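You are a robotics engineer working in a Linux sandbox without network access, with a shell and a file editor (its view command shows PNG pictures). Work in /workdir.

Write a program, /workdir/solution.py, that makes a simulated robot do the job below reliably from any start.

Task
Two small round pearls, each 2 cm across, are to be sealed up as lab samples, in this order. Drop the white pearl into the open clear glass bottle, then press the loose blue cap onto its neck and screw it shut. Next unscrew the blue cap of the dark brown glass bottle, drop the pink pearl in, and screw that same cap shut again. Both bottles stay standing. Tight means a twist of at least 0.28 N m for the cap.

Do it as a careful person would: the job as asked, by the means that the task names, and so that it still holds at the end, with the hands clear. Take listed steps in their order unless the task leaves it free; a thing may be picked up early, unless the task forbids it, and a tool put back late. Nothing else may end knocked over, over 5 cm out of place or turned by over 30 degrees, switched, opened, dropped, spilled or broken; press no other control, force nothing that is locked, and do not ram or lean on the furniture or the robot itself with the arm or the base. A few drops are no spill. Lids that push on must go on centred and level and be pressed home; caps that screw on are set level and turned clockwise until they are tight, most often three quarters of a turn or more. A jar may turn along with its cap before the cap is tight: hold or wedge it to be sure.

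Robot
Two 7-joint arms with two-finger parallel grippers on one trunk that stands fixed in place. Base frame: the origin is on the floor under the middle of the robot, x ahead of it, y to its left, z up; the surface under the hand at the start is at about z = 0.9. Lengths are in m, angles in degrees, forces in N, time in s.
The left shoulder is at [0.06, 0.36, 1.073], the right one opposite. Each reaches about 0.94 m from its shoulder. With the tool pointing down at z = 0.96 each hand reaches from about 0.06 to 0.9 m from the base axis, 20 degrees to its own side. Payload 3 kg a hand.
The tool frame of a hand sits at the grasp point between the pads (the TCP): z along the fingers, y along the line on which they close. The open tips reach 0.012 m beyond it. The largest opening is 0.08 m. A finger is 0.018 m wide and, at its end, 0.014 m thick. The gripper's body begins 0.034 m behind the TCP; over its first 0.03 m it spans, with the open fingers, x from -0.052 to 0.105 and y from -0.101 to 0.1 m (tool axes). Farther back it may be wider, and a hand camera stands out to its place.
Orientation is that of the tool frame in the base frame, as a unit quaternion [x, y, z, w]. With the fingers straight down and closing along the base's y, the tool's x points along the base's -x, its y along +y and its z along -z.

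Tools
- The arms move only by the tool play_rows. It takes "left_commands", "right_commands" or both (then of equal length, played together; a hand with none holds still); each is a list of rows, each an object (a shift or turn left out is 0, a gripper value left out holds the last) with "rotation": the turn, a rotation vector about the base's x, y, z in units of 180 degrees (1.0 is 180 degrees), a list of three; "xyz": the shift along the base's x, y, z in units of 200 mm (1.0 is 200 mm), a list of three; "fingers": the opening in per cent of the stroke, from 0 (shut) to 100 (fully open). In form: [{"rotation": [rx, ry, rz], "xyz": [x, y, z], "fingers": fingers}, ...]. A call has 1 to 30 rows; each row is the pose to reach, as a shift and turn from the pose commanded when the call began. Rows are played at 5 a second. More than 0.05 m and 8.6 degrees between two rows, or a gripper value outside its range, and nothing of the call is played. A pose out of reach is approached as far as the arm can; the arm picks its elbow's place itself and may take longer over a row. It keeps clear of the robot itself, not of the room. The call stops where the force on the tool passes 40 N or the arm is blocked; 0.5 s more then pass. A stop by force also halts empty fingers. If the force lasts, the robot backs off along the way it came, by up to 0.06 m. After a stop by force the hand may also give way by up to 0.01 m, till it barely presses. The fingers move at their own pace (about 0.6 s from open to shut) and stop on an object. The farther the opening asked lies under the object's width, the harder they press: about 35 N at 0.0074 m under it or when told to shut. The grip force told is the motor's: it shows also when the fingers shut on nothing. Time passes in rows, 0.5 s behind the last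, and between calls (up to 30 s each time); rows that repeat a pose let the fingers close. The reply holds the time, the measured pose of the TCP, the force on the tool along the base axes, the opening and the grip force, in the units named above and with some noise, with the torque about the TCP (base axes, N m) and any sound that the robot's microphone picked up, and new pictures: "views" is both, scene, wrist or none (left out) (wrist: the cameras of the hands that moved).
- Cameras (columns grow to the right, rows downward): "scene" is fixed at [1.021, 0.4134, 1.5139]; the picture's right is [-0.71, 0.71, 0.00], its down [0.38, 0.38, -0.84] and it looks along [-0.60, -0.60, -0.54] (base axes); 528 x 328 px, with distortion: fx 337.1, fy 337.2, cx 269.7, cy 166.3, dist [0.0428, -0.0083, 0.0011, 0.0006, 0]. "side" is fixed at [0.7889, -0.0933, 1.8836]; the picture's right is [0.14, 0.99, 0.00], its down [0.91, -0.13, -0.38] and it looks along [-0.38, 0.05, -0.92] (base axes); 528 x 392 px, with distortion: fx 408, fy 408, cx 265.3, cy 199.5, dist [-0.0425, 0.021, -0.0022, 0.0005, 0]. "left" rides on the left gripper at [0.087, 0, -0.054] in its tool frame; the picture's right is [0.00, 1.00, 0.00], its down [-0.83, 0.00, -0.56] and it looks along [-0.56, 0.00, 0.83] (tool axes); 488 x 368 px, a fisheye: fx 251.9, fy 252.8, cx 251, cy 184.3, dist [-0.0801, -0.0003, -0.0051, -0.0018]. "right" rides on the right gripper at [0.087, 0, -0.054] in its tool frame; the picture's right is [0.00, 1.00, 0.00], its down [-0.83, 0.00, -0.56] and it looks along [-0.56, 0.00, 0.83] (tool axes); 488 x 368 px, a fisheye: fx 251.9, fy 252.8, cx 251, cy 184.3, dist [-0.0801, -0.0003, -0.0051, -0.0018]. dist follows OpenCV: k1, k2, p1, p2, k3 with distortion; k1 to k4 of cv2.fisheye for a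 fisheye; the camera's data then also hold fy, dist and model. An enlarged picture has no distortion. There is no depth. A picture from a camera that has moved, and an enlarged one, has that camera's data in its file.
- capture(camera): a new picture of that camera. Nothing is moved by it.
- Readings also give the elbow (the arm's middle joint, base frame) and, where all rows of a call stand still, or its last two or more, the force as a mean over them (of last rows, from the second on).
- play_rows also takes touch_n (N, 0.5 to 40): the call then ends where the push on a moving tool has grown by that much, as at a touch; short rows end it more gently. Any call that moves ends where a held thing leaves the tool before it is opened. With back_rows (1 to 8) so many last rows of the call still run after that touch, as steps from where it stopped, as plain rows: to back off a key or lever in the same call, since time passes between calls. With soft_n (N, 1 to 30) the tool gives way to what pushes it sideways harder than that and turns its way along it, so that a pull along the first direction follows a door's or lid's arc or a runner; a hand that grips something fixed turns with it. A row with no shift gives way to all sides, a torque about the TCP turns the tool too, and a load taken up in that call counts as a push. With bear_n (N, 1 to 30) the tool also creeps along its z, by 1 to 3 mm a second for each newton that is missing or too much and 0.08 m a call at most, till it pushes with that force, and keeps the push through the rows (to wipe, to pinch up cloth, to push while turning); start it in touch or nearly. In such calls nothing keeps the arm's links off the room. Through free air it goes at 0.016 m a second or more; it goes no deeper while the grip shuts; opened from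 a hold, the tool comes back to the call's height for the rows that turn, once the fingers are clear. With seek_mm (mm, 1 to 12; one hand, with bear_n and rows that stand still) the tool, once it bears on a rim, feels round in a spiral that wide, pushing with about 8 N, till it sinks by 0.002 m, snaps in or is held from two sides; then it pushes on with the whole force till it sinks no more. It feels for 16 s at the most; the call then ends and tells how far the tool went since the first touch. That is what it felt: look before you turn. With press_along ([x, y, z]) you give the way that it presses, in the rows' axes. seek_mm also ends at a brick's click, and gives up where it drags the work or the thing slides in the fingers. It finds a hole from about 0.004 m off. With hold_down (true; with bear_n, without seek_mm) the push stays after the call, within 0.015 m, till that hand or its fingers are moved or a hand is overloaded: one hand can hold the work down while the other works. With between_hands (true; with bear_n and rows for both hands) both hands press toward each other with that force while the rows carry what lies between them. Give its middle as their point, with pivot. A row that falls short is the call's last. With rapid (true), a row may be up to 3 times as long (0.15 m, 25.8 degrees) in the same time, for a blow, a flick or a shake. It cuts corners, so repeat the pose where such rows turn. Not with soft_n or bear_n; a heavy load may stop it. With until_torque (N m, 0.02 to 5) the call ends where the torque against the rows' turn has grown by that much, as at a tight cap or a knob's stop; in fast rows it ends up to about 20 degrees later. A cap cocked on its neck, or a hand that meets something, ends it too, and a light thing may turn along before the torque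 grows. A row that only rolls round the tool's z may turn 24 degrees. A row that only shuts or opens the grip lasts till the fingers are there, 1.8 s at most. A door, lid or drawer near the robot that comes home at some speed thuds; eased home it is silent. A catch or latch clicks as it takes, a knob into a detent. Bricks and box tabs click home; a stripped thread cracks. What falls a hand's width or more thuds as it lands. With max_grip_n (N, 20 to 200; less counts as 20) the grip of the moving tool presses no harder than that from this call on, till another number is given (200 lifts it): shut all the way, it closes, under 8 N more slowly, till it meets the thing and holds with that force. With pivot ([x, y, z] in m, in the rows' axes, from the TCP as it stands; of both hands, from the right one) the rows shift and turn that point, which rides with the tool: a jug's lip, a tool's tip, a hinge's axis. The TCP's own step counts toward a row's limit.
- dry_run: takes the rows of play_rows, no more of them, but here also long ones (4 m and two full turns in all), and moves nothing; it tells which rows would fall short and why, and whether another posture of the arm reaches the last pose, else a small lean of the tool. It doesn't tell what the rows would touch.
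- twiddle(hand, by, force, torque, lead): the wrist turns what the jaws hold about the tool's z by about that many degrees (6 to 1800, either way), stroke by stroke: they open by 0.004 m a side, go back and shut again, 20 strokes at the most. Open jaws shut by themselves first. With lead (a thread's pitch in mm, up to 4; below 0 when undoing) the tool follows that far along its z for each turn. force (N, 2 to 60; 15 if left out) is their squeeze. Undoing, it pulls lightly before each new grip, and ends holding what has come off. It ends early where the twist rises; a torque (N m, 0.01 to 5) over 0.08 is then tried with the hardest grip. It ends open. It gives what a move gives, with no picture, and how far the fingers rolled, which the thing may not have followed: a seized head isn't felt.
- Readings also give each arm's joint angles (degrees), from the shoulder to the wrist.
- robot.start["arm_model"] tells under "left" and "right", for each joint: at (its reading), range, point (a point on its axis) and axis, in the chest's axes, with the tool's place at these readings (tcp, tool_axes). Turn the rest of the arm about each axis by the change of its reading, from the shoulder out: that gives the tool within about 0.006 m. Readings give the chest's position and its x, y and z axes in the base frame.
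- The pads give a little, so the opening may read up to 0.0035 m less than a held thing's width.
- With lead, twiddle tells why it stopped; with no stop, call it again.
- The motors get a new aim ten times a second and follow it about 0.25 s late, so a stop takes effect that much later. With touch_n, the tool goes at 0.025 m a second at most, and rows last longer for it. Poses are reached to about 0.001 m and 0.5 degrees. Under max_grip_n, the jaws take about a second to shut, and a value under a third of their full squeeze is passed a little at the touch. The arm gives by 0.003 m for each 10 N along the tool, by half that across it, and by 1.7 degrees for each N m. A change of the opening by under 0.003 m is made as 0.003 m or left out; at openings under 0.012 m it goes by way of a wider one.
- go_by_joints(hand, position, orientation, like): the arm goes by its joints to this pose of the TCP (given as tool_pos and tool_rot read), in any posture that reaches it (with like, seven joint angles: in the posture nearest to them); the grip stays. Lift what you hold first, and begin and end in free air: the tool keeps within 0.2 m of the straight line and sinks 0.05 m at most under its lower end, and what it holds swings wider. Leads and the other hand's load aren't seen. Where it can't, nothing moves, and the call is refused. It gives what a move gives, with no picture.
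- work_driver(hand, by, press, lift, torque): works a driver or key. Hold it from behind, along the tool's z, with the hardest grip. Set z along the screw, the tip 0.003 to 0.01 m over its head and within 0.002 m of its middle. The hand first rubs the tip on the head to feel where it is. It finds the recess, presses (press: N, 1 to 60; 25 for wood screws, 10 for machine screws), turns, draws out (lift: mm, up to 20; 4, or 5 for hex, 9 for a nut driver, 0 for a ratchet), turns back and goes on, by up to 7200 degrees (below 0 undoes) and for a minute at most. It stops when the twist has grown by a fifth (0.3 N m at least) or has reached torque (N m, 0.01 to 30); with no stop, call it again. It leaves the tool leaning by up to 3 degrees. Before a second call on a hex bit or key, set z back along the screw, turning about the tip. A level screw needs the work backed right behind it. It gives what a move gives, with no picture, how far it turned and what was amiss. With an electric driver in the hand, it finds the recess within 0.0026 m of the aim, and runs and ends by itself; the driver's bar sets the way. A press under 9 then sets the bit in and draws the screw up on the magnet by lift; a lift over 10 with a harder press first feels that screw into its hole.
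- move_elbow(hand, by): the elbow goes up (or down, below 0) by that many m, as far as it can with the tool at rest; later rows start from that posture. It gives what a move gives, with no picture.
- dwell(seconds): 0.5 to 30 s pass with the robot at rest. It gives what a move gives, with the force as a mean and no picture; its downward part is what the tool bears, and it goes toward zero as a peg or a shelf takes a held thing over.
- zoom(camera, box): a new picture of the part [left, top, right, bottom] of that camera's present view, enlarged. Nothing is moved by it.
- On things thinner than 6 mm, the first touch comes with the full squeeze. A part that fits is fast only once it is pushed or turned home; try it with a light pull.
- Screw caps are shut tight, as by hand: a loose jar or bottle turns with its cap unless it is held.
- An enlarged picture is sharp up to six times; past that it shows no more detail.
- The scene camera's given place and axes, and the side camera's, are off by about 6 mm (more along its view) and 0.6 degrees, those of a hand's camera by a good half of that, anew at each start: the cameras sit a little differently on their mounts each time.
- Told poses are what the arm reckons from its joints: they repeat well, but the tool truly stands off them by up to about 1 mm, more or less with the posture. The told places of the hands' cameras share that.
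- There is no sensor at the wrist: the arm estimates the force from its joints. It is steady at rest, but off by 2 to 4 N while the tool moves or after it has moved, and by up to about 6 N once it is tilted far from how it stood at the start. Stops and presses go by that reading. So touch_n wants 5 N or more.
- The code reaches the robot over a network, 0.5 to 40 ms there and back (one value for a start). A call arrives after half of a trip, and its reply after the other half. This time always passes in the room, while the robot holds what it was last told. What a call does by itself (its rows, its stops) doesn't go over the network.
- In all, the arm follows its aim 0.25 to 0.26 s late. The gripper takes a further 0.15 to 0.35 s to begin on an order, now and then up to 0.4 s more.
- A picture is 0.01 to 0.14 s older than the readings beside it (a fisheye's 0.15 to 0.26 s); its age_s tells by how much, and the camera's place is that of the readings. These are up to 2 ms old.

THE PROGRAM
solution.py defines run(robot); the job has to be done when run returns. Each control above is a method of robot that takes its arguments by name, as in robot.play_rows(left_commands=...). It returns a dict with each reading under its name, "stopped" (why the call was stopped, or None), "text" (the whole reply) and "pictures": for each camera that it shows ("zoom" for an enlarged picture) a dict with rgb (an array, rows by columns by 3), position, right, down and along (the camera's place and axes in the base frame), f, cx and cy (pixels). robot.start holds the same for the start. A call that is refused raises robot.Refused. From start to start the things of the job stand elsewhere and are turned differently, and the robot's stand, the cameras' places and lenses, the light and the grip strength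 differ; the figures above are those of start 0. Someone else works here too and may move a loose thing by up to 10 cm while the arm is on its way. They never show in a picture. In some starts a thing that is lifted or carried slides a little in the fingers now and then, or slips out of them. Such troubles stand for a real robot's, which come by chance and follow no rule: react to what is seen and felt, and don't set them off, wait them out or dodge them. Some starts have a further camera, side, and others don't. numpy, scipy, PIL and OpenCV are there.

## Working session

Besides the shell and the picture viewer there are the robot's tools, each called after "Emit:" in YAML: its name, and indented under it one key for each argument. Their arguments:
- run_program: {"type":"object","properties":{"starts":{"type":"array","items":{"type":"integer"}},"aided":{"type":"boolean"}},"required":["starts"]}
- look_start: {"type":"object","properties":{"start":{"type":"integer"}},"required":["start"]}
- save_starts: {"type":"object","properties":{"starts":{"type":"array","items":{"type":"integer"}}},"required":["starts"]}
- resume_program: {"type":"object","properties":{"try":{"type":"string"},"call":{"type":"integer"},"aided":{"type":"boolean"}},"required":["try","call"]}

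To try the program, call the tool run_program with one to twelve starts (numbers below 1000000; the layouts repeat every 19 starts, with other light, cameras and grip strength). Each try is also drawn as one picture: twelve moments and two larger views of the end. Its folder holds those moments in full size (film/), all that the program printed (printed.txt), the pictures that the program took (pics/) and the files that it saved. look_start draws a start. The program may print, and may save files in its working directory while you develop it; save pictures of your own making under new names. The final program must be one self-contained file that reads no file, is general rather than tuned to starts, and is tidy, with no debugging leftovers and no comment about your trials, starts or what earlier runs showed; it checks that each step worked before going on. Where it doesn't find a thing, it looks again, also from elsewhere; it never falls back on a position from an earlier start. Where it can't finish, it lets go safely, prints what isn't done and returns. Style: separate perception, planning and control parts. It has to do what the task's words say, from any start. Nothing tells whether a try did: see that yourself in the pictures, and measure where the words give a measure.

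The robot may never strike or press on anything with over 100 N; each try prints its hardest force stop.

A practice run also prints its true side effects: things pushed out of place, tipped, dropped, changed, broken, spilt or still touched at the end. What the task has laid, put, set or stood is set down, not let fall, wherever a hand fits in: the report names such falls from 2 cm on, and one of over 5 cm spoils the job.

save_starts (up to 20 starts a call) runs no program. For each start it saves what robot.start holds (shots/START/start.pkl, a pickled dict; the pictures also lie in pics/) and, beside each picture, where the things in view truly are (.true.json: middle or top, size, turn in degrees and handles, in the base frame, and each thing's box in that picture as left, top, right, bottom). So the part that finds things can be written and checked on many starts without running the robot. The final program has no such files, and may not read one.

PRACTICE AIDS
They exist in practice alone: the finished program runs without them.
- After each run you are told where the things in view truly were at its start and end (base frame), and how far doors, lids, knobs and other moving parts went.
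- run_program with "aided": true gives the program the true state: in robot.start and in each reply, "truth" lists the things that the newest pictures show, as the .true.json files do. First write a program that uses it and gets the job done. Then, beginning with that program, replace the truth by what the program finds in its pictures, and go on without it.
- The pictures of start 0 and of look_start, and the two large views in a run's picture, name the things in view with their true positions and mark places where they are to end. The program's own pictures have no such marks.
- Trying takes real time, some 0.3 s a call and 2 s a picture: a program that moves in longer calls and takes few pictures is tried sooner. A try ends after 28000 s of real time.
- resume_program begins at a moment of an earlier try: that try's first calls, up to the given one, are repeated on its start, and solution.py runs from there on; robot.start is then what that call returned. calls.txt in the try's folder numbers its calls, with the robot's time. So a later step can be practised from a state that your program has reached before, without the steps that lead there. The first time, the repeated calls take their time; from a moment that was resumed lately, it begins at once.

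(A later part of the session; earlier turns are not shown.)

Emit:
run_program:
  starts: [40,41,42,43,44,46,48,49]
  aided: true

```text
start 40: the program ran to its end; ended at 682 s after 519 calls; force stops 0; side effects: none; picture: runs/026_start40/film.png
truly, at the start (base frame, m): coin pearl middle [0.626, -0.377, 0.906], turned -141.0 degrees; lab bottle top [0.585, -0.212, 0.905], turned 98.0 degrees; lab bottle middle [0.585, -0.212, 0.968], turned 98.0 degrees; lab bottle middle [0.608, -0.009, 0.968], turned -160.0 degrees; coin pearl middle [0.798, 0.313, 0.906], turned -51.0 degrees; lab bottle top [0.608, -0.009, 0.905], turned -160.0 degrees; cap middle [0.608, -0.009, 1.029], turned -160.0 degrees; cap middle [0.71, -0.32, 0.913], turned 90.0 degrees
truly, at the end (base frame, m): coin pearl middle [0.628, -0.273, 0.911], turned -178.0 degrees; lab bottle top [0.627, -0.253, 0.905], turned 107.0 degrees; lab bottle middle [0.627, -0.253, 0.968], turned 107.0 degrees; lab bottle middle [0.607, -0.008, 0.968], turned -160.0 degrees; coin pearl middle [0.608, -0.009, 0.911], turned -81.0 degrees; lab bottle top [0.607, -0.008, 0.905], turned -160.0 degrees; cap middle [0.627, -0.253, 1.029], turned 58.0 degrees
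truly, parts that move: flat-nose pliers moving handle turns from 0 (shut) to 30 (open) degrees: 5 at the start, 5 to 5 on the way, 5 at the end; round-nose pliers moving handle turns from 0 (shut) to 30 (open) degrees: 5 at the start, 5 to 5 on the way, 5 at the end
Trying to find the things and check the hand cameras: the clear bottle is not where it was seen.
Both pearls are sealed in their bottles.
calls 519 robot time 681.9 real 1462

start 41: the program ran to its end; ended at 654 s after 454 calls; force stops 0; side effects: none; picture: runs/026_start41/film.png
truly, at the start (base frame, m): coin pearl middle [0.605, -0.115, 0.906], turned 148.0 degrees; lab bottle top [0.569, -0.324, 0.905], turned 48.0 degrees; lab bottle middle [0.569, -0.324, 0.968], turned 48.0 degrees; lab bottle middle [0.625, 0.354, 0.968], turned -88.0 degrees; coin pearl middle [0.651, 0.25, 0.906], turned 90.0 degrees; lab bottle top [0.625, 0.354, 0.905], turned -88.0 degrees; cap middle [0.625, 0.354, 1.029], turned -88.0 degrees; cap middle [0.71, -0.22, 0.913], turned 90.0 degrees
truly, at the end (base frame, m): coin pearl middle [0.57, -0.323, 0.911], turned 148.0 degrees; lab bottle top [0.569, -0.323, 0.905], turned 48.0 degrees; lab bottle middle [0.569, -0.323, 0.968], turned 48.0 degrees; lab bottle middle [0.624, 0.355, 0.968], turned -88.0 degrees; coin pearl middle [0.637, 0.349, 0.911], turned 21.0 degrees; lab bottle top [0.624, 0.355, 0.905], turned -88.0 degrees; cap middle [0.569, -0.323, 1.029], turned -158.0 degrees; cap middle [0.624, 0.355, 1.029], turned 90.0 degrees
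truly, parts that move: round-nose pliers moving handle turns from 0 (shut) to 30 (open) degrees: 5 at the start, 5 to 5 on the way, 5 at the end; flat-nose pliers moving handle turns from 0 (shut) to 30 (open) degrees: 5 at the start, 5 to 5 on the way, 5 at the end
Both pearls are sealed in their bottles.
calls 454 robot time 653.8 real 1444

start 42: the program ran to its end; ended at 660 s after 466 calls; force stops 0; side effects: none; picture: runs/026_start42/film.png
truly, at the start (base frame, m): coin pearl middle [0.599, -0.108, 0.906], turned 122.0 degrees; lab bottle top [0.572, 0.087, 0.905], turned -51.0 degrees; lab bottle middle [0.572, 0.087, 0.968], turned -51.0 degrees; lab bottle middle [0.62, 0.343, 0.968], turned 110.0 degrees; coin pearl middle [0.873, 0.126, 0.906], turned -68.0 degrees; lab bottle top [0.62, 0.343, 0.905], turned 110.0 degrees; cap middle [0.62, 0.343, 1.029], turned 110.0 degrees; cap middle [0.71, -0.17, 0.913], turned 90.0 degrees
truly, at the end (base frame, m): coin pearl middle [0.577, 0.002, 0.911], turned 50.0 degrees; lab bottle top [0.578, 0.002, 0.905], turned -51.0 degrees; lab bottle middle [0.578, 0.002, 0.968], turned -51.0 degrees; lab bottle middle [0.621, 0.341, 0.968], turned 109.0 degrees; coin pearl middle [0.638, 0.348, 0.911], turned 23.0 degrees; lab bottle top [0.621, 0.341, 0.905], turned 109.0 degrees; cap middle [0.621, 0.341, 1.029], turned -172.0 degrees
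truly, parts that move: round-nose pliers moving handle turns from 0 (shut) to 30 (open) degrees: 5 at the start, 5 to 5 on the way, 5 at the end; flat-nose pliers moving handle turns from 0 (shut) to 30 (open) degrees: 5 at the start, 5 to 5 on the way, 5 at the end; eyelet press lever turns from 0 (shut) to 65 (open) degrees: -0 at the start, -0 to -0 on the way, -0 at the end; resin curing lamp power switch turns from -26 (shut) to 26 (open) degrees: -26 at the start, -26 to -26 on the way, -26 at the end
Trying to find the things and check the hand cameras: the clear bottle is not where it was seen.
Both pearls are sealed in their bottles.
calls 466 robot time 660.2 real 1410

start 43: the program ran to its end; ended at 903 s after 619 calls; force stops 0; side effects: lab bottle was pushed out of place; picture: runs/026_start43/film.png
truly, at the start (base frame, m): coin pearl middle [0.587, -0.397, 0.906], turned -83.0 degrees; lab bottle top [0.598, -0.026, 0.905], turned 38.0 degrees; lab bottle middle [0.598, -0.026, 0.968], turned 38.0 degrees; lab bottle middle [0.746, 0.041, 0.968], turned 50.0 degrees; coin pearl middle [0.763, 0.46, 0.906], turned -11.0 degrees; cap middle [0.746, 0.041, 1.029], turned 50.0 degrees
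truly, at the end (base frame, m): coin pearl middle [0.598, -0.025, 0.911], turned -54.0 degrees; lab bottle top [0.598, -0.026, 0.905], turned 38.0 degrees; lab bottle middle [0.598, -0.026, 0.968], turned 38.0 degrees; lab bottle middle [0.682, 0.128, 0.968], turned 129.0 degrees; coin pearl middle [0.684, 0.129, 0.911], turned -37.0 degrees; lab bottle top [0.682, 0.128, 0.905], turned 129.0 degrees; cap middle [0.682, 0.128, 1.029], turned -89.0 degrees
truly, parts that move: flat-nose pliers moving handle turns from 0 (shut) to 30 (open) degrees: 5 at the start, 5 to 5 on the way, 5 at the end; round-nose pliers moving handle turns from 0 (shut) to 30 (open) degrees: 5 at the start, 5 to 5 on the way, 5 at the end
Trying to unscrew the brown bottle's cap: the left hand was stopped: stopped in row 1 (left hand): the held thing left the tool; the commanded pose is now the measured one.
While letting go: the cap slipped out of the left hand.
Trying to screw the brown bottle shut again: the left hand was stopped: stopped in row 5 (left hand): the held thing left the tool; the commanded pose is now the measured one.
While letting go: the cap slipped out of the left hand.
Both pearls are sealed in their bottles.
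calls 619 robot time 903.1 real 1972

start 44: the program ran to its end; ended at 627 s after 435 calls; force stops 0; side effects: none; picture: runs/026_start44/film.png
truly, at the start (base frame, m): coin pearl middle [0.599, -0.16, 0.906], turned -108.0 degrees; lab bottle middle [0.533, -0.066, 0.968], turned -17.0 degrees; lab bottle middle [0.682, -0.044, 0.968], turned -174.0 degrees; coin pearl middle [0.748, 0.412, 0.906], turned 28.0 degrees; lab bottle top [0.682, -0.044, 0.905], turned -174.0 degrees; cap middle [0.682, -0.044, 1.029], turned -174.0 degrees; cap middle [0.71, -0.22, 0.913], turned 90.0 degrees; resin bear keyring middle [0.832, -0.31, 0.915], turned 83.0 degrees; dice keyring middle [0.826, -0.372, 0.909], turned 83.0 degrees
truly, at the end (base frame, m): coin pearl middle [0.534, -0.065, 0.911], turned -137.0 degrees; lab bottle top [0.533, -0.066, 0.905], turned -19.0 degrees; lab bottle middle [0.533, -0.066, 0.968], turned -19.0 degrees; lab bottle middle [0.682, -0.044, 0.968], turned -175.0 degrees; coin pearl middle [0.682, -0.044, 0.911], turned -3.0 degrees; lab bottle top [0.682, -0.044, 0.905], turned -175.0 degrees; cap middle [0.533, -0.066, 1.029], turned 156.0 degrees
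truly, parts that move: flat-nose pliers moving handle turns from 0 (shut) to 30 (open) degrees: 5 at the start, 5 to 5 on the way, 5 at the end; round-nose pliers moving handle turns from 0 (shut) to 30 (open) degrees: 5 at the start, 5 to 5 on the way, 5 at the end
Both pearls are sealed in their bottles.
calls 435 robot time 626.9 real 1345

start 46: the program ran to its end; ended at 675 s after 463 calls; force stops 0; side effects: none; picture: runs/026_start46/film.png
truly, at the start (base frame, m): coin pearl middle [0.52, -0.216, 0.906], turned 121.0 degrees; lab bottle top [0.663, -0.046, 0.905], turned 12.0 degrees; lab bottle middle [0.663, -0.046, 0.968], turned 12.0 degrees; lab bottle middle [0.573, 0.186, 0.968], turned -65.0 degrees; coin pearl middle [0.826, 0.383, 0.906], turned 172.0 degrees; lab bottle top [0.573, 0.186, 0.905], turned -65.0 degrees; cap middle [0.573, 0.186, 1.029], turned -65.0 degrees; cap middle [0.71, -0.17, 0.913], turned 90.0 degrees
truly, at the end (base frame, m): coin pearl middle [0.663, -0.044, 0.911], turned 153.0 degrees; lab bottle top [0.662, -0.044, 0.905], turned 12.0 degrees; lab bottle middle [0.662, -0.044, 0.968], turned 12.0 degrees; lab bottle middle [0.574, 0.186, 0.968], turned -70.0 degrees; coin pearl middle [0.574, 0.187, 0.911], turned 64.0 degrees; lab bottle top [0.574, 0.186, 0.905], turned -70.0 degrees; cap middle [0.574, 0.186, 1.029], turned 23.0 degrees
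truly, parts that move: flat-nose pliers moving handle turns from 0 (shut) to 30 (open) degrees: 5 at the start, 5 to 5 on the way, 5 at the end; round-nose pliers moving handle turns from 0 (shut) to 30 (open) degrees: 5 at the start, 5 to 5 on the way, 5 at the end; composing table cord cupboard door turns from 0 (shut) to 105 (open) degrees: 0 at the start, 0 to 0 on the way, 0 at the end; bead scale tare key slides from 0 (shut) to 3 (open) mm: -0 at the start, -0 to -0 on the way, -0 at the end
Trying to screw the loose cap onto the clear bottle: the cap sits askew between the fingers.
Both pearls are sealed in their bottles.
calls 463 robot time 675.4 real 1525

start 48: the program ran to its end; ended at 619 s after 406 calls; force stops 0; side effects: none; picture: runs/026_start48/film.png
truly, at the start (base frame, m): coin pearl middle [0.61, -0.231, 0.906], turned -158.0 degrees; lab bottle top [0.545, -0.161, 0.905], turned -90.0 degrees; lab bottle middle [0.545, -0.161, 0.968], turned -90.0 degrees; lab bottle middle [0.567, 0.27, 0.968], turned 93.0 degrees; coin pearl middle [0.868, 0.167, 0.906], turned -150.0 degrees; lab bottle top [0.567, 0.27, 0.905], turned 93.0 degrees; cap middle [0.567, 0.27, 1.029], turned 93.0 degrees; cap middle [0.71, -0.17, 0.913], turned 90.0 degrees; resin bear keyring middle [0.832, -0.26, 0.915], turned 83.0 degrees; resin pendant middle [0.84, -0.14, 0.902], turned 90.0 degrees; dice keyring middle [0.827, -0.321, 0.909], turned 83.0 degrees
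truly, at the end (base frame, m): coin pearl middle [0.562, -0.165, 0.911], turned -7.0 degrees; lab bottle top [0.545, -0.16, 0.905], turned -93.0 degrees; lab bottle middle [0.545, -0.16, 0.968], turned -93.0 degrees; lab bottle middle [0.567, 0.269, 0.968], turned 92.0 degrees; coin pearl middle [0.568, 0.269, 0.911], turned -164.0 degrees; lab bottle top [0.567, 0.269, 0.905], turned 92.0 degrees; cap middle [0.567, 0.269, 1.029], turned -159.0 degrees; cap middle [0.545, -0.16, 1.029], turned -4.0 degrees
truly, parts that move: flat-nose pliers moving handle turns from 0 (shut) to 30 (open) degrees: 5 at the start, 5 to 5 on the way, 5 at the end; round-nose pliers moving handle turns from 0 (shut) to 30 (open) degrees: 5 at the start, 5 to 5 on the way, 5 at the end; resin curing lamp power switch turns from -26 (shut) to 26 (open) degrees: -26 at the start, -26 to -26 on the way, -26 at the end; bead scale tare key slides from 0 (shut) to 3 (open) mm: -0 at the start, -0 to -0 on the way, -0 at the end
Both pearls are sealed in their bottles.
calls 406 robot time 619.2 real 1424

start 49: the program ran to its end; ended at 572 s after 396 calls; force stops 0; side effects: none; picture: runs/026_start49/film.png
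truly, at the start (base frame, m): coin pearl middle [0.601, -0.006, 0.906], turned -175.0 degrees; lab bottle top [0.714, -0.072, 0.905], turned 77.0 degrees; lab bottle middle [0.714, -0.072, 0.968], turned 77.0 degrees; lab bottle middle [0.604, 0.107, 0.968], turned 117.0 degrees; coin pearl middle [0.822, 0.38, 0.906], turned 70.0 degrees; cap middle [0.604, 0.107, 1.029], turned 117.0 degrees
truly, at the end (base frame, m): coin pearl middle [0.727, -0.069, 0.911], turned 89.0 degrees; lab bottle top [0.713, -0.072, 0.905], turned 77.0 degrees; lab bottle middle [0.713, -0.072, 0.968], turned 77.0 degrees; lab bottle middle [0.606, 0.107, 0.968], turned 118.0 degrees; coin pearl middle [0.596, 0.109, 0.911], turned 40.0 degrees; lab bottle top [0.606, 0.107, 0.905], turned 118.0 degrees; cap middle [0.606, 0.107, 1.029], turned 151.0 degrees
truly, parts that move: flat-nose pliers moving handle turns from 0 (shut) to 30 (open) degrees: 5 at the start, 5 to 5 on the way, 5 at the end; round-nose pliers moving handle turns from 0 (shut) to 30 (open) degrees: 5 at the start, 5 to 5 on the way, 5 at the end
Both pearls are sealed in their bottles.
calls 396 robot time 571.9 real 1273
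```

```bash
cd /workdir; grep -v '\] pl\|\] go' runs/026_start43/log.txt | grep -v 'regrip\|NONE' | awk '/>> uncap/{f=1} f' | cut -c1-180 | head -150
```

```text
[246 307s] >> uncap brown bottle
[246 307s] >> survey brown bottle
[251 309s] see capped exp [ 0.5971 -0.0246] range 0.55 [ 0.5989 -0.0291] dz -4.7 sh 1.00   
[252 309s] see capped exp [0.743  0.0429] range 0.61 [0.7428 0.0426] dz -2.9 sh 1.00   
[253 309s] see pink exp [0.7626 0.4604] range 0.60 [0.7625 0.4603] dz -3.8 sh 1.00  true [0.763, 0.46, 0.906] tilt 0 ERR [-0.5  0.3]
[253 309s] >> hold brown bottle
[253 309s] >> carry brown bottle
[253 309s] >> approach left brown bottle
[258 329s] see capped exp [0.7428 0.0426] range 0.17 [0.7455 0.0419] dz -0.3 sh 0.96  true [0.746, 0.041, 1.029] tilt 0 ERR [-0.5  0.9]
[261 332s] see capped exp [0.7455 0.0419] range 0.13 [0.7455 0.0418] dz -0.5 sh 0.99  true [0.746, 0.041, 1.029] tilt 0 ERR [-0.5  0.8]
[261 332s] << approach cost 10.8 az -30 tilt -0
[270 350s] >> survey brown bottle
[274 351s] see capped exp [ 0.5989 -0.0291] range 0.55 [ 0.5991 -0.029 ] dz -2.7 sh 1.00   
[275 351s] see capped exp [0.6926 0.1292] range 0.53 [0.6907 0.129 ] dz -1.4 sh 1.00  true [0.693, 0.128, 1.029] tilt 0 ERR [-2.3  1. ]
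[276 351s] see pink exp [0.7625 0.4603] range 0.60 [0.7625 0.4604] dz -3.5 sh 1.00  true [0.763, 0.46, 0.906] tilt 0 ERR [-0.5  0.4]
[276 351s] >> approach right brown bottle
[280 359s] see capped exp [0.6907 0.129 ] range 0.23 [0.6902 0.1279] dz -1.3 sh 0.89  true [0.693, 0.128, 1.029] tilt 0 ERR [-2.8 -0.1]
[283 361s] see capped exp [0.6902 0.1279] range 0.16 [0.69   0.1276] dz -2.0 sh 0.92  true [0.693, 0.128, 1.029] tilt 0 ERR [-3.  -0.4]
[283 361s] << approach cost 7.4 az 175 tilt 86
[284 367s] >> has_moved brown bottle
[284 367s] >> search brown bottle
[286 367s] see capped exp [0.69   0.1276] range 0.53 [0.6905 0.1289] dz -2.0 sh 1.00  true [0.693, 0.128, 1.029] tilt 0 ERR [-2.5  0.9]
[288 371s] >> approach left brown bottle
[292 378s] see capped exp [0.69   0.1276] range 0.17 [0.6931 0.1282] dz -0.3 sh 0.93  true [0.692, 0.128, 1.029] tilt 0 ERR [1.1 0.2]
[295 380s] see capped exp [0.6931 0.1282] range 0.13 [0.6933 0.1283] dz -0.8 sh 1.00  true [0.692, 0.128, 1.029] tilt 0 ERR [1.3 0.3]
[295 380s] << approach cost 3.4 az 175 tilt -0
[296 382s] >> take_off left brown bottle
[331 451s] PRINT Trying to unscrew the brown bottle's cap: the left hand was stopped: stopped in row 1 (left hand): the held thing left the tool; the commanded pose is now the meas
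[331 451s] >> let_go
[332 452s] PRINT While letting go: the cap slipped out of the left hand.
[342 468s] >> uncap brown bottle
[342 468s] >> survey brown bottle
[347 470s] see capped exp [ 0.5991 -0.029 ] range 0.55 [ 0.5991 -0.0291] dz -2.6 sh 1.00   
[350 470s] see capped exp [0.694 0.124] range 0.54 [0.6942 0.1259] dz 2.8 sh 1.00  true [0.692, 0.128, 1.033] tilt 0 ERR [ 2.2 -2.1]
[356 470s] see pink exp [0.7625 0.4604] range 0.60 [0.7624 0.4601] dz -3.7 sh 1.00  true [0.763, 0.46, 0.906] tilt 0 ERR [-0.6  0.1]
[356 470s] >> hold brown bottle
[356 470s] >> approach right brown bottle
[360 480s] see capped exp [0.6942 0.1259] range 0.23 [0.6902 0.1283] dz 3.4 sh 0.85  true [0.692, 0.128, 1.033] tilt 0 ERR [-1.8  0.3]
[363 482s] see capped exp [0.6902 0.1283] range 0.16 [0.69   0.1279] dz 2.7 sh 0.96  true [0.692, 0.128, 1.033] tilt 0 ERR [-2.  -0.1]
[363 482s] << approach cost 10.5 az 175 tilt 86
[364 487s] >> has_moved brown bottle
[364 487s] >> search brown bottle
[366 487s] see capped exp [0.69   0.1279] range 0.53 [0.6941 0.1258] dz 2.7 sh 1.00  true [0.692, 0.128, 1.033] tilt 0 ERR [ 2.1 -2.2]
[368 491s] >> approach left brown bottle
[372 498s] see capped exp [0.69   0.1279] range 0.17 [0.6922 0.1282] dz 4.2 sh 0.96  true [0.692, 0.128, 1.033] tilt 0 ERR [0.2 0.2]
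[375 500s] see capped exp [0.6922 0.1282] range 0.13 [0.6924 0.1283] dz 3.9 sh 0.94  true [0.692, 0.128, 1.033] tilt 0 ERR [0.4 0.3]
[375 500s] << approach cost 6.6 az 175 tilt -0
[376 502s] >> take_off left brown bottle
[432 610s] see mouth exp [0.6924 0.1283] range 0.16 [0.6931 0.1252] dz 3.0 sh 0.77  true [0.687, 0.127, 0.971] tilt 6 ERR [ 6.1 -1.8]
[432 610s] >> put_down left
[433 610s] inhand True [ 2.9 -0.7 -0.1] tilt 5.8 true [ 3.1 -0.  -0.2] tilt 6
[441 637s] >> let_go
[449 652s] >> drop pink pearl brown bottle
[449 652s] >> survey brown bottle
[454 654s] see capped exp [ 0.5991 -0.0291] range 0.55 [ 0.5992 -0.0288] dz -2.0 sh 1.00   
[455 654s] see mouth exp [0.6931 0.1252] range 0.53 [0.681  0.1297] dz -0.9 sh 0.89  true [0.683, 0.128, 0.968] tilt 0 ERR [-2.   1.7]
[456 654s] see cap exp [0.66 0.31] range 0.55 [0.66   0.3121] dz -0.4 sh 0.99 axis [0. 0. 1.]  
[457 654s] see pink exp [0.7624 0.4601] range 0.60 [0.7625 0.4605] dz -3.8 sh 1.00  true [0.763, 0.46, 0.906] tilt 0 ERR [-0.5  0.5]
[457 654s] >> pick left pink pearl
[457 654s] >> approach left pink pearl
[461 665s] see pink exp [0.7625 0.4605] range 0.28 [0.7628 0.4607] dz 2.7 sh 1.00  true [0.763, 0.46, 0.906] tilt 0 ERR [-0.2  0.7]
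[464 668s] see pink exp [0.7628 0.4607] range 0.14 [0.7626 0.4606] dz -1.2 sh 1.00  true [0.763, 0.46, 0.906] tilt 0 ERR [-0.4  0.6]
[464 668s] << approach cost 4.0 az -0 tilt -0
[468 675s] >> approach left brown bottle
[471 678s] see mouth exp [0.681  0.1297] range 0.16 [0.683  0.1289] dz -0.1 sh 0.95  true [0.683, 0.128, 0.968] tilt 0 ERR [-0.   0.9]
[474 681s] see mouth exp [0.683  0.1289] range 0.13 [0.683  0.1291] dz -0.2 sh 0.75  true [0.683, 0.128, 0.968] tilt 0 ERR [-0.   1.1]
[475 681s] << approach cost 0.8 az -30 tilt -0
[479 686s] >> peek left brown bottle
[482 689s] see inside exp [0.683  0.1291] range 0.26 [0.6827 0.1305] dz -1.1 sh 0.99  true [0.684, 0.129, 0.911] tilt 0 ERR [-1.3  1.5]
[482 689s] >> let_go
[484 694s] >> close brown bottle
[484 694s] >> survey brown bottle
[488 695s] see capped exp [ 0.5992 -0.0288] range 0.55 [ 0.5993 -0.0289] dz -2.0 sh 1.00   
[489 695s] see mouth exp [0.683  0.1291] range 0.52 [0.6807 0.1298] dz -1.8 sh 0.91  true [0.683, 0.128, 0.968] tilt 0 ERR [-2.3  1.8]
[490 695s] see cap exp [0.66   0.3121] range 0.54 [0.6598 0.312 ] dz -0.7 sh 1.00 axis [0. 0. 1.]  
[490 695s] >> stand_up cap
[490 695s] >> hold brown bottle
[490 695s] >> approach right brown bottle
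[494 707s] see mouth exp [0.6807 0.1298] range 0.22 [0.6807 0.1288] dz -2.2 sh 0.99  true [0.683, 0.128, 0.968] tilt 0 ERR [-2.3  0.8]
[497 709s] see mouth exp [0.6807 0.1288] range 0.16 [0.6805 0.1282] dz -2.0 sh 0.87  true [0.683, 0.128, 0.968] tilt 0 ERR [-2.5  0.2]
[497 709s] << approach cost 12.5 az 180 tilt 86
[498 714s] >> has_moved brown bottle
[498 714s] >> search brown bottle
[500 714s] see mouth exp [0.6805 0.1282] range 0.52 [0.6806 0.1298] dz -1.8 sh 0.86  true [0.683, 0.128, 0.968] tilt 0 ERR [-2.4  1.8]
[502 718s] >> pick left cap
[502 718s] >> approach left cap
[506 724s] see cap exp [0.6598 0.312 ] range 0.27 [0.6612 0.3118] dz 1.3 sh 1.00 axis [0. 0. 1.] true [0.661, 0.311, 0.913] tilt 0 ERR [0.2 0.8]
[509 727s] see cap exp [0.6612 0.3118] range 0.15 [0.6609 0.3119] dz 0.0 sh 0.99 axis [0. 0. 1.] true [0.661, 0.311, 0.913] tilt 0 ERR [-0.1  0.9]
[509 727s] << approach cost 2.0 az -90 tilt -0
[513 734s] PRINT Trying to screw the brown bottle shut again: the left hand was stopped: stopped in row 5 (left hand): the held thing left the tool; the commanded pose is now the m
[513 734s] >> let_go
[514 735s] PRINT While letting go: the cap slipped out of the left hand.
[524 752s] >> close brown bottle
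[524 752s] >> survey brown bottle
[529 754s] see capped exp [ 0.5993 -0.0289] range 0.55 [ 0.5991 -0.0285] dz -1.8 sh 1.00   
[530 754s] see mouth exp [0.6805 0.1282] range 0.52 [0.6805 0.1291] dz -1.5 sh 0.90  true [0.683, 0.128, 0.968] tilt 0 ERR [-2.5  1.1]
[531 754s] see cap exp [0.716 0.308] range 0.57 [0.7134 0.312 ] dz -0.7 sh 1.00 axis [0. 0. 1.]  
[531 754s] >> stand_up cap
[531 754s] >> hold brown bottle
[531 754s] >> approach right brown bottle
[535 765s] see mouth exp [0.6805 0.1291] range 0.22 [0.6805 0.1284] dz -2.2 sh 0.99  true [0.683, 0.128, 0.968] tilt 0 ERR [-2.5  0.4]
[538 767s] see mouth exp [0.6805 0.1284] range 0.16 [0.6804 0.1278] dz -2.2 sh 0.88  true [0.683, 0.128, 0.968] tilt 0 ERR [-2.6 -0.2]
[538 767s] << approach cost 12.4 az 175 tilt 86
[539 772s] >> has_moved brown bottle
[539 772s] >> search brown bottle
[541 772s] see mouth exp [0.6804 0.1278] range 0.52 [0.6804 0.1291] dz -1.8 sh 0.88  true [0.683, 0.128, 0.968] tilt 0 ERR [-2.6  1.1]
[543 776s] >> pick left cap
[543 776s] >> approach left cap
[547 782s] see cap exp [0.7134 0.312 ] range 0.27 [0.7142 0.3124] dz 1.5 sh 0.99 axis [0. 0. 1.] true [0.714, 0.311, 0.913] tilt 0 ERR [0.2 1.4]
[550 785s] see cap exp [0.7142 0.3124] range 0.15 [0.7143 0.3119] dz -0.2 sh 1.00 axis [0. 0. 1.] true [0.714, 0.311, 0.913] tilt 0 ERR [0.3 0.9]
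[550 785s] << approach cost 2.0 az 15 tilt -0
[554 794s] >> approach left brown bottle
[557 800s] see mouth exp [0.6804 0.1278] range 0.16 [0.6824 0.128 ] dz 0.0 sh 0.90  true [0.683, 0.128, 0.968] tilt 0 ERR [-0.6  0. ]
[558 801s] << approach cost 6.7 az 175 tilt -0
[558 801s] >> seat left brown bottle
[560 802s] inhand True [ 0.  -0.5  5.3] tilt 0.7 true [0.4 0.2 5. ] tilt 0
[566 810s] >> tighten left
[606 884s] << tighten True [('cap', [0.682, 0.128, 1.029], -90.0, 0), ('lab', [0.682, 0.127, 0.968], 128.0, 0)]
[611 889s] see capped exp [0.6824 0.128 ] range 0.17 [0.6831 0.1285] dz -0.2 sh 0.96  true [0.682, 0.128, 1.029] tilt 0 ERR [1.1 0.5]
[611 889s] >> let_go
[619 903s] PRINT Both pearls are sealed in their bottles.
```

View /workdir/runs/026_start43/film.png

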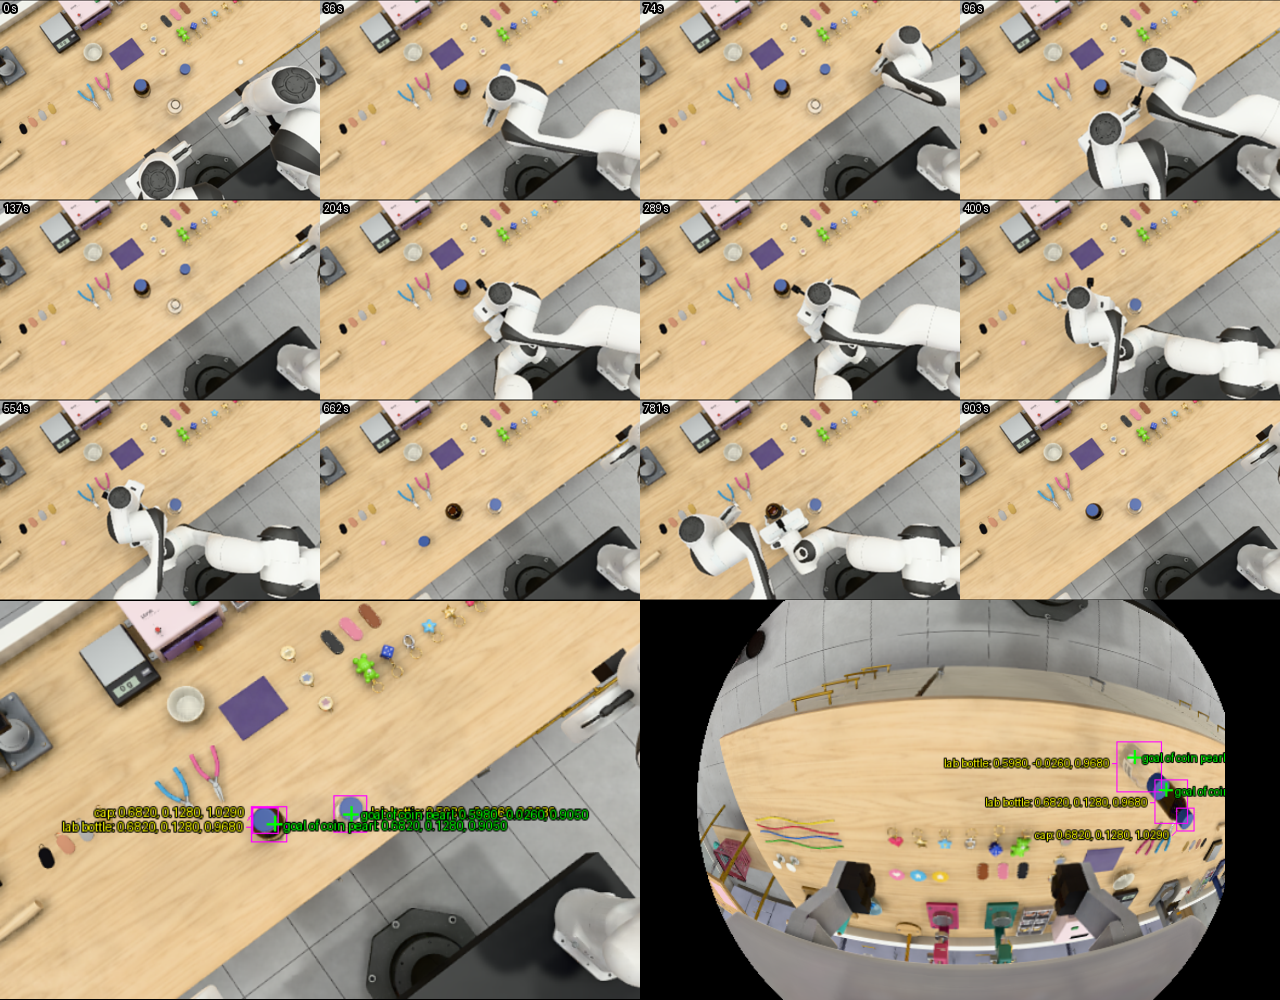

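```bash
cd /workdir && awk -F'[][ ]' '$2>=260 && $2<=272 || $2>=322 && $2<=332 || $2>=367 && $2<=433' runs/026_start43/log.txt | grep -v '>> regrip' | cut -c1-200
```

```text
[261 332s] see capped exp [0.7455 0.0419] range 0.13 [0.7455 0.0418] dz -0.5 sh 0.99  true [0.746, 0.041, 1.029] tilt 0 ERR [-0.5  0.8]
[261 332s] << approach cost 10.8 az -30 tilt -0
[262 334s] pl l [0.7456, 0.0415, 1.0291] yaw -30.0 F [-0.5, 1.0, 0.8] Tz 0.11 -0.08 w 0.0659 g 0.0   {'touch_n': 10}   
[263 336s] pl l [0.7457, 0.0417, 1.0294] yaw -30.0 F [-0.8, 0.3, 0.9] Tz 0.09 -0.09 w 0.0462 g 17.6 in [-1  0  0] t0 y50   {'max_grip_n': 20}   
[264 337s] pl l [0.7458, 0.0418, 1.0329] yaw -30.0 F [0.1, 0.7, -3.2] Tz -0.03 -0.08 w 0.0462 g 18.5 in [0 0 1] t0 y50      
[265 342s] pl l [0.6926, 0.1292, 1.0352] yaw -30.0 F [-0.4, 1.2, -3.9] Tz -0.13 0.02 w 0.0462 g 18.2 in [0 0 1] t1 y50   {'touch_n': 12}   
[266 344s] pl l [0.6929, 0.1288, 1.0298] yaw -30.0 F [-0.7, 0.7, 0.2] Tz 0.04 0.02 w 0.0462 g 17.9 in [0 0 1] t1 y50   {'touch_n': 7}   
[267 346s] pl l [0.6923, 0.1296, 1.0277] yaw -30.0 F [-0.2, 1.0, -1.2] Tz 0.0 0.02 w 0.0583 g 0.0      
[268 347s] pl l [0.6924, 0.1287, 1.1164] yaw -30.0 F [0.7, 0.5, -1.5] Tz -0.04 -0.03 w 0.0583 g 0.1      
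[269 348s] pl l [0.6923, 0.1287, 1.1162] yaw -30.0 F [0.6, 0.8, -1.3] Tz -0.05 -0.03 w 0.0799 g 0.1      
[270 350s] go l [0.4796, 0.396, 1.3227] yaw -0.2 F [-0.6, -0.7, -1.7] Tz -0.06 -0.2 w 0.0799 g 0.0 q [-5, -21, 0, 104, 0, 97, -5]     
[270 350s] >> survey brown bottle
[322 435s] pl l [0.6929, 0.1279, 1.0362] yaw 139.7 F [1.0, 1.5, -1.7] Tz 0.01 -0.18 w 0.0467 g 18.1 in [0 0 3] t0 y110   {'max_grip_n': 20}   
[322 435s] << regrip idle 0.04 [('cap', [0.693, 0.128, 1.033], 110.0, 0), ('lab', [0.693, 0.128, 0.968], 50.0, 0)]
[323 438s] pl l [0.6932, 0.1283, 1.0367] yaw -150.1 F [-0.5, 2.3, 0.0] Tz -0.12 -0.18 w 0.0467 g 17.9 in [0 0 3] t0 y-180      
[324 439s] pl l [0.6933, 0.1279, 1.0372] yaw -150.2 F [0.2, 1.2, -0.8] Tz -0.29 -0.18 w 0.0597 g 0.1      
[325 442s] pl l [0.6935, 0.1292, 1.0348] yaw 139.5 F [-0.9, -0.1, -1.9] Tz -0.01 -0.21 w 0.0597 g 0.1      
[326 442s] pl l [0.6928, 0.1275, 1.0367] yaw 139.8 F [0.9, 0.5, -2.0] Tz -0.05 -0.2 w 0.0597 g 0.0      
[327 444s] pl l [0.6928, 0.1275, 1.0369] yaw 139.8 F [1.3, 0.2, -2.1] Tz -0.11 -0.19 w 0.047 g 18.1 in [-1  0  4] t0 y-180   {'max_grip_n': 20}   
[327 444s] << regrip idle 0.08 [('cap', [0.692, 0.128, 1.033], -180.0, 0), ('lab', [0.693, 0.128, 0.968], 50.0, 0)]
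[328 447s] pl l [0.6931, 0.128, 1.0371] yaw -150.1 F [-0.7, 0.8, -1.2] Tz -0.06 -0.21 w 0.047 g 18.5 in [0 0 3] t0 y-110      
[329 450s] pl l [0.6932, 0.1277, 1.0593] yaw -150.1 F [0.0, 0.4, -0.3] Tz -0.21 -0.19 w 0.047 g 18.2 in [-1  1  3] t0 y-110   {'touch_n': 9}   
[330 450s] pl l [0.6938, 0.1284, 1.0662] yaw -150.1 F [-0.5, 0.6, -1.0] Tz -0.06 -0.22 w 0.047 g 0.0      
[331 451s] pl l [0.6923, 0.1281, 1.0732] yaw -150.1 F [-0.3, 1.2, -1.2] Tz -0.12 -0.08 w 0.041 g 0.1     STOP stopped in row 1 (left hand): the held thing left the tool; the commanded pose is now the 
[331 451s] PRINT Trying to unscrew the brown bottle's cap: the left hand was stopped: stopped in row 1 (left hand): the held thing left the tool; the commanded pose is now the measured one.
[331 451s] >> let_go
[332 452s] pl l [0.6897, 0.1275, 1.1165] yaw -150.1 F [0.6, -1.2, -2.7] Tz 0.0 -0.08 w 0.0038 g 0.0      
[332 452s] PRINT While letting go: the cap slipped out of the left hand.
[367 489s] pl r [0.6858, 0.1277, 0.9582] yaw 174.9 F [-2.9, 3.0, -0.1] Tz -0.08 -0.27 w 0.0799 g 0.1   {'touch_n': 10}   
[368 491s] pl r [0.6861, 0.1276, 0.958] yaw 175.2 F [-3.2, 3.1, 0.5] Tz -0.08 -0.26 w 0.0691 g 29.9   {'max_grip_n': 200}   
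[368 491s] >> approach left brown bottle
[369 493s] pl l [0.4801, 0.3961, 1.323] yaw -0.1 F [0.0, -0.3, -1.6] Tz -0.08 -0.26 w 0.0589 g 0.0      
[370 497s] go l [0.6899, 0.1277, 1.1164] yaw 175.0 F [0.6, -1.4, 1.2] Tz 0.02 -0.16 w 0.0589 g 0.0 q [-5, 24, 32, 83, -13, 77, -157]     
[372 498s] see capped exp [0.69   0.1279] range 0.17 [0.6922 0.1282] dz 4.2 sh 0.96  true [0.692, 0.128, 1.033] tilt 0 ERR [0.2 0.2]
[373 499s] pl l [0.6924, 0.1286, 1.0663] yaw 175.2 F [0.2, 0.6, -2.3] Tz 0.02 -0.12 w 0.0589 g 0.1      
[375 500s] see capped exp [0.6922 0.1282] range 0.13 [0.6924 0.1283] dz 3.9 sh 0.94  true [0.692, 0.128, 1.033] tilt 0 ERR [0.4 0.3]
[375 500s] << approach cost 6.6 az 175 tilt -0
[376 502s] pl l [0.6926, 0.1285, 1.0351] yaw 175.2 F [1.6, 0.9, -2.5] Tz 0.1 -0.13 w 0.0589 g 0.0   {'touch_n': 10}   
[376 502s] >> take_off left brown bottle
[377 504s] pl l [0.6921, 0.1283, 1.0364] yaw 140.3 F [-0.1, 1.0, -0.9] Tz -0.05 -0.11 w 0.0589 g 0.1      
[378 506s] pl l [0.692, 0.1279, 1.0366] yaw 140.4 F [-0.5, 0.7, -1.1] Tz -0.09 -0.17 w 0.0467 g 29.9 in [0 0 4] t0 y-110   {'max_grip_n': 200}   
[378 506s] << regrip idle 0.03 [('cap', [0.692, 0.128, 1.033], -110.0, 0), ('lab', [0.692, 0.128, 0.968], 50.0, 0)]
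[379 509s] pl l [0.6921, 0.1281, 1.0375] yaw -150.5 F [2.1, 0.0, 0.3] Tz -0.6 0.47 w 0.0462 g 28.0 in [0 0 4] t0 y-101      
[380 510s] pl l [0.6921, 0.1282, 1.0374] yaw -149.6 F [1.1, -0.4, 0.0] Tz -0.08 -0.08 w 0.0602 g 0.0      
[381 512s] pl l [0.693, 0.1287, 1.0358] yaw 140.1 F [1.6, -0.9, -0.7] Tz 0.01 -0.06 w 0.0602 g 0.1      
[382 514s] pl l [0.6929, 0.1283, 1.0358] yaw 140.1 F [1.2, -1.2, -1.1] Tz 0.04 -0.04 w 0.047 g 30.1 in [0 0 2] t0 y-102   {'max_grip_n': 200}   
[382 514s] << regrip idle 0.03 [('cap', [0.693, 0.128, 1.034], -102.0, 0), ('lab', [0.692, 0.128, 0.968], 54.0, 0)]
[383 518s] pl l [0.6926, 0.1289, 1.0363] yaw -151.0 F [0.0, 1.9, -1.6] Tz -0.68 0.58 w 0.0464 g 28.8 in [-1  1  2] t1 y-55      
[384 521s] pl l [0.693, 0.1299, 1.0363] yaw -150.5 F [-0.7, 4.4, -1.3] Tz -0.67 0.46 w 0.0597 g 0.1      
[385 523s] pl l [0.6936, 0.13, 1.0354] yaw 141.1 F [3.4, 4.4, -3.0] Tz -0.08 -0.13 w 0.0597 g 0.1      
[386 524s] pl l [0.6932, 0.1289, 1.0356] yaw 140.5 F [4.1, 6.5, -3.3] Tz -0.01 -0.04 w 0.0591 g 0.0      
[387 526s] pl l [0.6914, 0.1261, 1.0361] yaw 140.0 F [3.1, 2.7, -0.1] Tz -0.09 0.06 w 0.0467 g 18.3 in [-1  0  3] t1 y-124   {'max_grip_n': 20}   
[387 526s] << regrip idle 0.01 [('cap', [0.691, 0.127, 1.033], -124.0, 1), ('lab', [0.69, 0.128, 0.969], 101.0, 1)]
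[388 529s] pl l [0.6917, 0.126, 1.0377] yaw -150.0 F [2.2, 4.5, -1.3] Tz -0.22 -0.14 w 0.0467 g 17.9 in [-1  0  3] t1 y-54      
[389 530s] pl l [0.6913, 0.1271, 1.0372] yaw -149.7 F [0.8, 6.2, -2.1] Tz -0.08 -0.21 w 0.0589 g 0.0      
[390 532s] pl l [0.6921, 0.1264, 1.0362] yaw 139.8 F [-0.5, 0.9, -0.6] Tz -0.02 -0.01 w 0.0597 g 0.1      
[391 533s] pl l [0.6922, 0.1277, 1.0362] yaw 140.5 F [-0.1, 0.8, -0.3] Tz -0.07 -0.01 w 0.0597 g 0.1      
[392 535s] pl l [0.6922, 0.1276, 1.0363] yaw 140.5 F [-0.9, 1.0, -0.6] Tz -0.08 -0.01 w 0.0462 g 18.0 in [1 0 2] t2 y-79   {'max_grip_n': 20}   
[392 535s] << regrip idle -0.03 [('cap', [0.693, 0.127, 1.034], -79.0, 2), ('lab', [0.691, 0.128, 0.969], 101.0, 2)]
[393 538s] pl l [0.6919, 0.1281, 1.0373] yaw -151.1 F [-2.7, 2.8, -0.5] Tz -1.13 0.55 w 0.047 g 19.6 in [0 0 3] t2 y-61      
[394 539s] pl l [0.6923, 0.1285, 1.0362] yaw -149.5 F [0.0, 0.5, -0.9] Tz -0.06 -0.36 w 0.0599 g 0.0      
[395 541s] pl l [0.6922, 0.1276, 1.0364] yaw 139.9 F [0.6, -0.7, -1.9] Tz -0.03 -0.35 w 0.0599 g 0.1      
[396 543s] pl l [0.6922, 0.1277, 1.0365] yaw 139.9 F [-0.5, -2.7, -0.9] Tz 0.05 -0.36 w 0.0467 g 18.2 in [-3  0  3] t2 y-62   {'max_grip_n': 20}   
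[396 543s] << regrip idle 0.16 [('cap', [0.69, 0.129, 1.034], -62.0, 2), ('lab', [0.688, 0.129, 0.969], 114.0, 2)]
[397 546s] pl l [0.692, 0.1278, 1.0374] yaw -150.7 F [-1.2, 3.8, 0.6] Tz -0.48 0.47 w 0.047 g 18.5 in [-1 -1  3] t2 y-60      
[398 547s] pl l [0.6927, 0.1277, 1.0372] yaw -150.0 F [0.0, 0.1, -0.6] Tz -0.01 -0.03 w 0.0599 g 0.0      
[399 549s] pl l [0.6923, 0.1283, 1.0361] yaw 140.0 F [1.0, 1.2, -3.1] Tz -0.16 -0.04 w 0.0599 g 0.1      
[400 551s] pl l [0.6921, 0.1279, 1.0361] yaw 140.4 F [-0.9, -1.5, -2.5] Tz -0.14 -0.09 w 0.0464 g 17.8 in [-2  0  2] t2 y-60   {'max_grip_n': 20}   
[400 551s] << regrip idle -0.06 [('cap', [0.691, 0.129, 1.034], -60.0, 2), ('lab', [0.688, 0.129, 0.969], 116.0, 2)]
[401 554s] pl l [0.6916, 0.1279, 1.0371] yaw -150.9 F [-1.6, 0.2, -0.4] Tz -0.59 0.44 w 0.0467 g 19.7 in [4 0 2] t4 y-56      
[402 556s] pl l [0.6921, 0.1287, 1.0372] yaw -149.9 F [0.9, 0.5, -0.8] Tz 0.11 -0.09 w 0.0597 g 0.1      
[403 558s] pl l [0.6928, 0.1284, 1.0352] yaw 140.3 F [2.6, -0.3, -0.6] Tz -0.09 -0.08 w 0.0597 g 0.1      
[404 561s] pl l [0.6926, 0.1285, 1.0357] yaw 140.4 F [3.5, 1.0, -1.5] Tz -0.14 0.01 w 0.0459 g 18.2 in [1 0 1] t3 y-57   {'max_grip_n': 20}   
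[404 561s] << regrip idle -0.00 [('cap', [0.693, 0.128, 1.035], -57.0, 3), ('lab', [0.69, 0.128, 0.969], 120.0, 3)]
[405 564s] pl l [0.6958, 0.1338, 1.036] yaw -150.3 F [11.3, 8.6, -1.3] Tz -0.76 0.72 w 0.0448 g 17.5 in [-15   0   2] t1 y-45      
[406 566s] pl l [0.6983, 0.1369, 1.0367] yaw -151.2 F [1.6, 0.9, -1.7] Tz -0.08 -0.04 w 0.0599 g 0.1      
[407 568s] pl l [0.6866, 0.1199, 1.0359] yaw 141.8 F [-0.7, 3.1, -0.9] Tz -0.03 -0.31 w 0.0602 g 0.2      
[408 569s] pl l [0.6919, 0.1276, 1.036] yaw 140.0 F [0.0, 0.8, -1.6] Tz -0.05 -0.25 w 0.0599 g 0.1      
[409 571s] pl l [0.6927, 0.127, 1.036] yaw 140.2 F [-1.2, -1.7, 0.2] Tz 0.03 -0.24 w 0.0464 g 17.9 in [-3  0  2] t2 y-48   {'max_grip_n': 20}   
[409 571s] << regrip idle 0.10 [('cap', [0.69, 0.129, 1.034], -48.0, 2), ('lab', [0.687, 0.129, 0.969], 130.0, 2)]
[410 574s] pl l [0.6962, 0.1338, 1.037] yaw -149.8 F [10.2, 10.4, 0.1] Tz -0.54 0.08 w 0.0432 g 16.6 in [-16   0   3] t1 y-46      
[411 576s] pl l [0.6956, 0.1331, 1.0437] yaw -149.1 F [-0.5, 2.5, -2.1] Tz 0.01 -0.15 w 0.0432 g 17.1 in [-16   0   3] t2 y-45   {'touch_n': 9}  STOP stopped in row 7 (left hand): the force on the too
[412 577s] pl l [0.6942, 0.1316, 1.038] yaw -149.0 F [3.9, 6.2, 3.4] Tz -0.05 -0.12 w 0.0432 g 16.7 in [-17   0   3] t2 y-45      
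[413 578s] pl l [0.6918, 0.1281, 1.036] yaw -149.1 F [0.8, 1.2, -0.5] Tz -0.04 -0.24 w 0.0602 g 0.2      
[414 580s] pl l [0.6926, 0.127, 1.0362] yaw 139.8 F [1.0, -4.5, 0.1] Tz 0.11 -0.23 w 0.0608 g 1.4      
[415 581s] pl l [0.6925, 0.1277, 1.0361] yaw 140.4 F [0.3, -5.2, -0.1] Tz 0.02 -0.28 w 0.0608 g 2.8      
[416 583s] pl l [0.6915, 0.1274, 1.0366] yaw 140.4 F [-0.8, -5.1, 0.2] Tz 0.03 -0.11 w 0.0456 g 30.0 in [-2  0  2] t4 y-86   {'max_grip_n': 200}   
[416 583s] << regrip idle 0.15 [('cap', [0.69, 0.129, 1.035], -86.0, 4), ('lab', [0.686, 0.129, 0.97], 130.0, 4)]
[417 586s] pl l [0.6922, 0.1291, 1.0372] yaw -149.7 F [0.0, -1.9, 1.8] Tz -0.12 -0.38 w 0.0456 g 30.0 in [-2  0  1] t3 y-16      
[418 587s] pl l [0.6929, 0.1298, 1.0364] yaw -149.3 F [1.8, 0.5, -0.1] Tz 0.06 -0.57 w 0.0597 g 0.0      
[419 589s] pl l [0.6922, 0.1279, 1.0363] yaw 139.6 F [1.8, 1.7, -1.5] Tz -0.15 -0.53 w 0.0597 g 0.0      
[420 591s] pl l [0.6919, 0.1277, 1.0363] yaw 140.0 F [0.3, -0.8, 0.4] Tz -0.01 -0.21 w 0.0459 g 29.8 in [3 0 0] t6 y-21   {'max_grip_n': 200}   
[420 591s] << regrip idle 0.19 [('cap', [0.694, 0.126, 1.036], -21.0, 6), ('lab', [0.687, 0.127, 0.971], 130.0, 6)]
[421 594s] pl l [0.6915, 0.1266, 1.0377] yaw -150.1 F [0.3, -4.3, 0.8] Tz -0.02 -0.17 w 0.0459 g 29.4 in [3 0 1] t6 y49      
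[422 596s] pl l [0.6917, 0.1257, 1.0377] yaw -150.1 F [0.8, -0.5, -1.7] Tz -0.1 -0.41 w 0.0599 g 0.1      
[423 598s] pl l [0.6929, 0.1306, 1.0353] yaw 140.2 F [0.6, 0.3, -2.4] Tz -0.08 -0.25 w 0.0599 g 0.1      
[424 599s] pl l [0.6927, 0.129, 1.0349] yaw 140.4 F [0.1, 1.7, -1.3] Tz -0.18 -0.3 w 0.0599 g 0.0      
[425 600s] pl l [0.692, 0.1276, 1.0364] yaw 140.4 F [0.1, 1.8, -1.1] Tz -0.19 -0.3 w 0.0599 g 0.1      
[426 602s] pl l [0.6922, 0.1272, 1.0364] yaw 140.3 F [-0.5, 1.2, -2.5] Tz -0.18 -0.3 w 0.047 g 17.4 in [2 0 0] t6 y49   {'max_grip_n': 20}   
[426 602s] << regrip idle 0.05 [('cap', [0.694, 0.126, 1.036], 49.0, 6), ('lab', [0.687, 0.127, 0.971], 130.0, 6)]
[427 604s] pl l [0.6915, 0.1263, 1.0375] yaw -149.7 F [0.2, -3.1, -0.8] Tz -0.1 -0.28 w 0.047 g 17.3 in [ 3  0 -1] t6 y119      
[428 607s] pl l [0.6922, 0.1281, 1.0593] yaw -150.0 F [2.2, -0.3, -2.1] Tz -0.17 -0.16 w 0.047 g 16.9 in [3 0 0] t6 y119   {'touch_n': 9}   
[429 608s] pl l [0.6916, 0.1277, 1.067] yaw -150.0 F [2.8, -0.7, -1.6] Tz 0.04 -0.16 w 0.047 g 17.2 in [3 0 0] t6 y119      
[430 609s] pl l [0.6904, 0.1285, 1.1158] yaw -150.0 F [0.1, 0.5, -1.7] Tz 0.02 -0.18 w 0.047 g 17.4 in [3 0 0] t6 y119      
[432 610s] see mouth exp [0.6924 0.1283] range 0.16 [0.6931 0.1252] dz 3.0 sh 0.77  true [0.687, 0.127, 0.971] tilt 6 ERR [ 6.1 -1.8]
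[432 610s] >> put_down left
[433 610s] inhand True [ 2.9 -0.7 -0.1] tilt 5.8 true [ 3.1 -0.  -0.2] tilt 6
```

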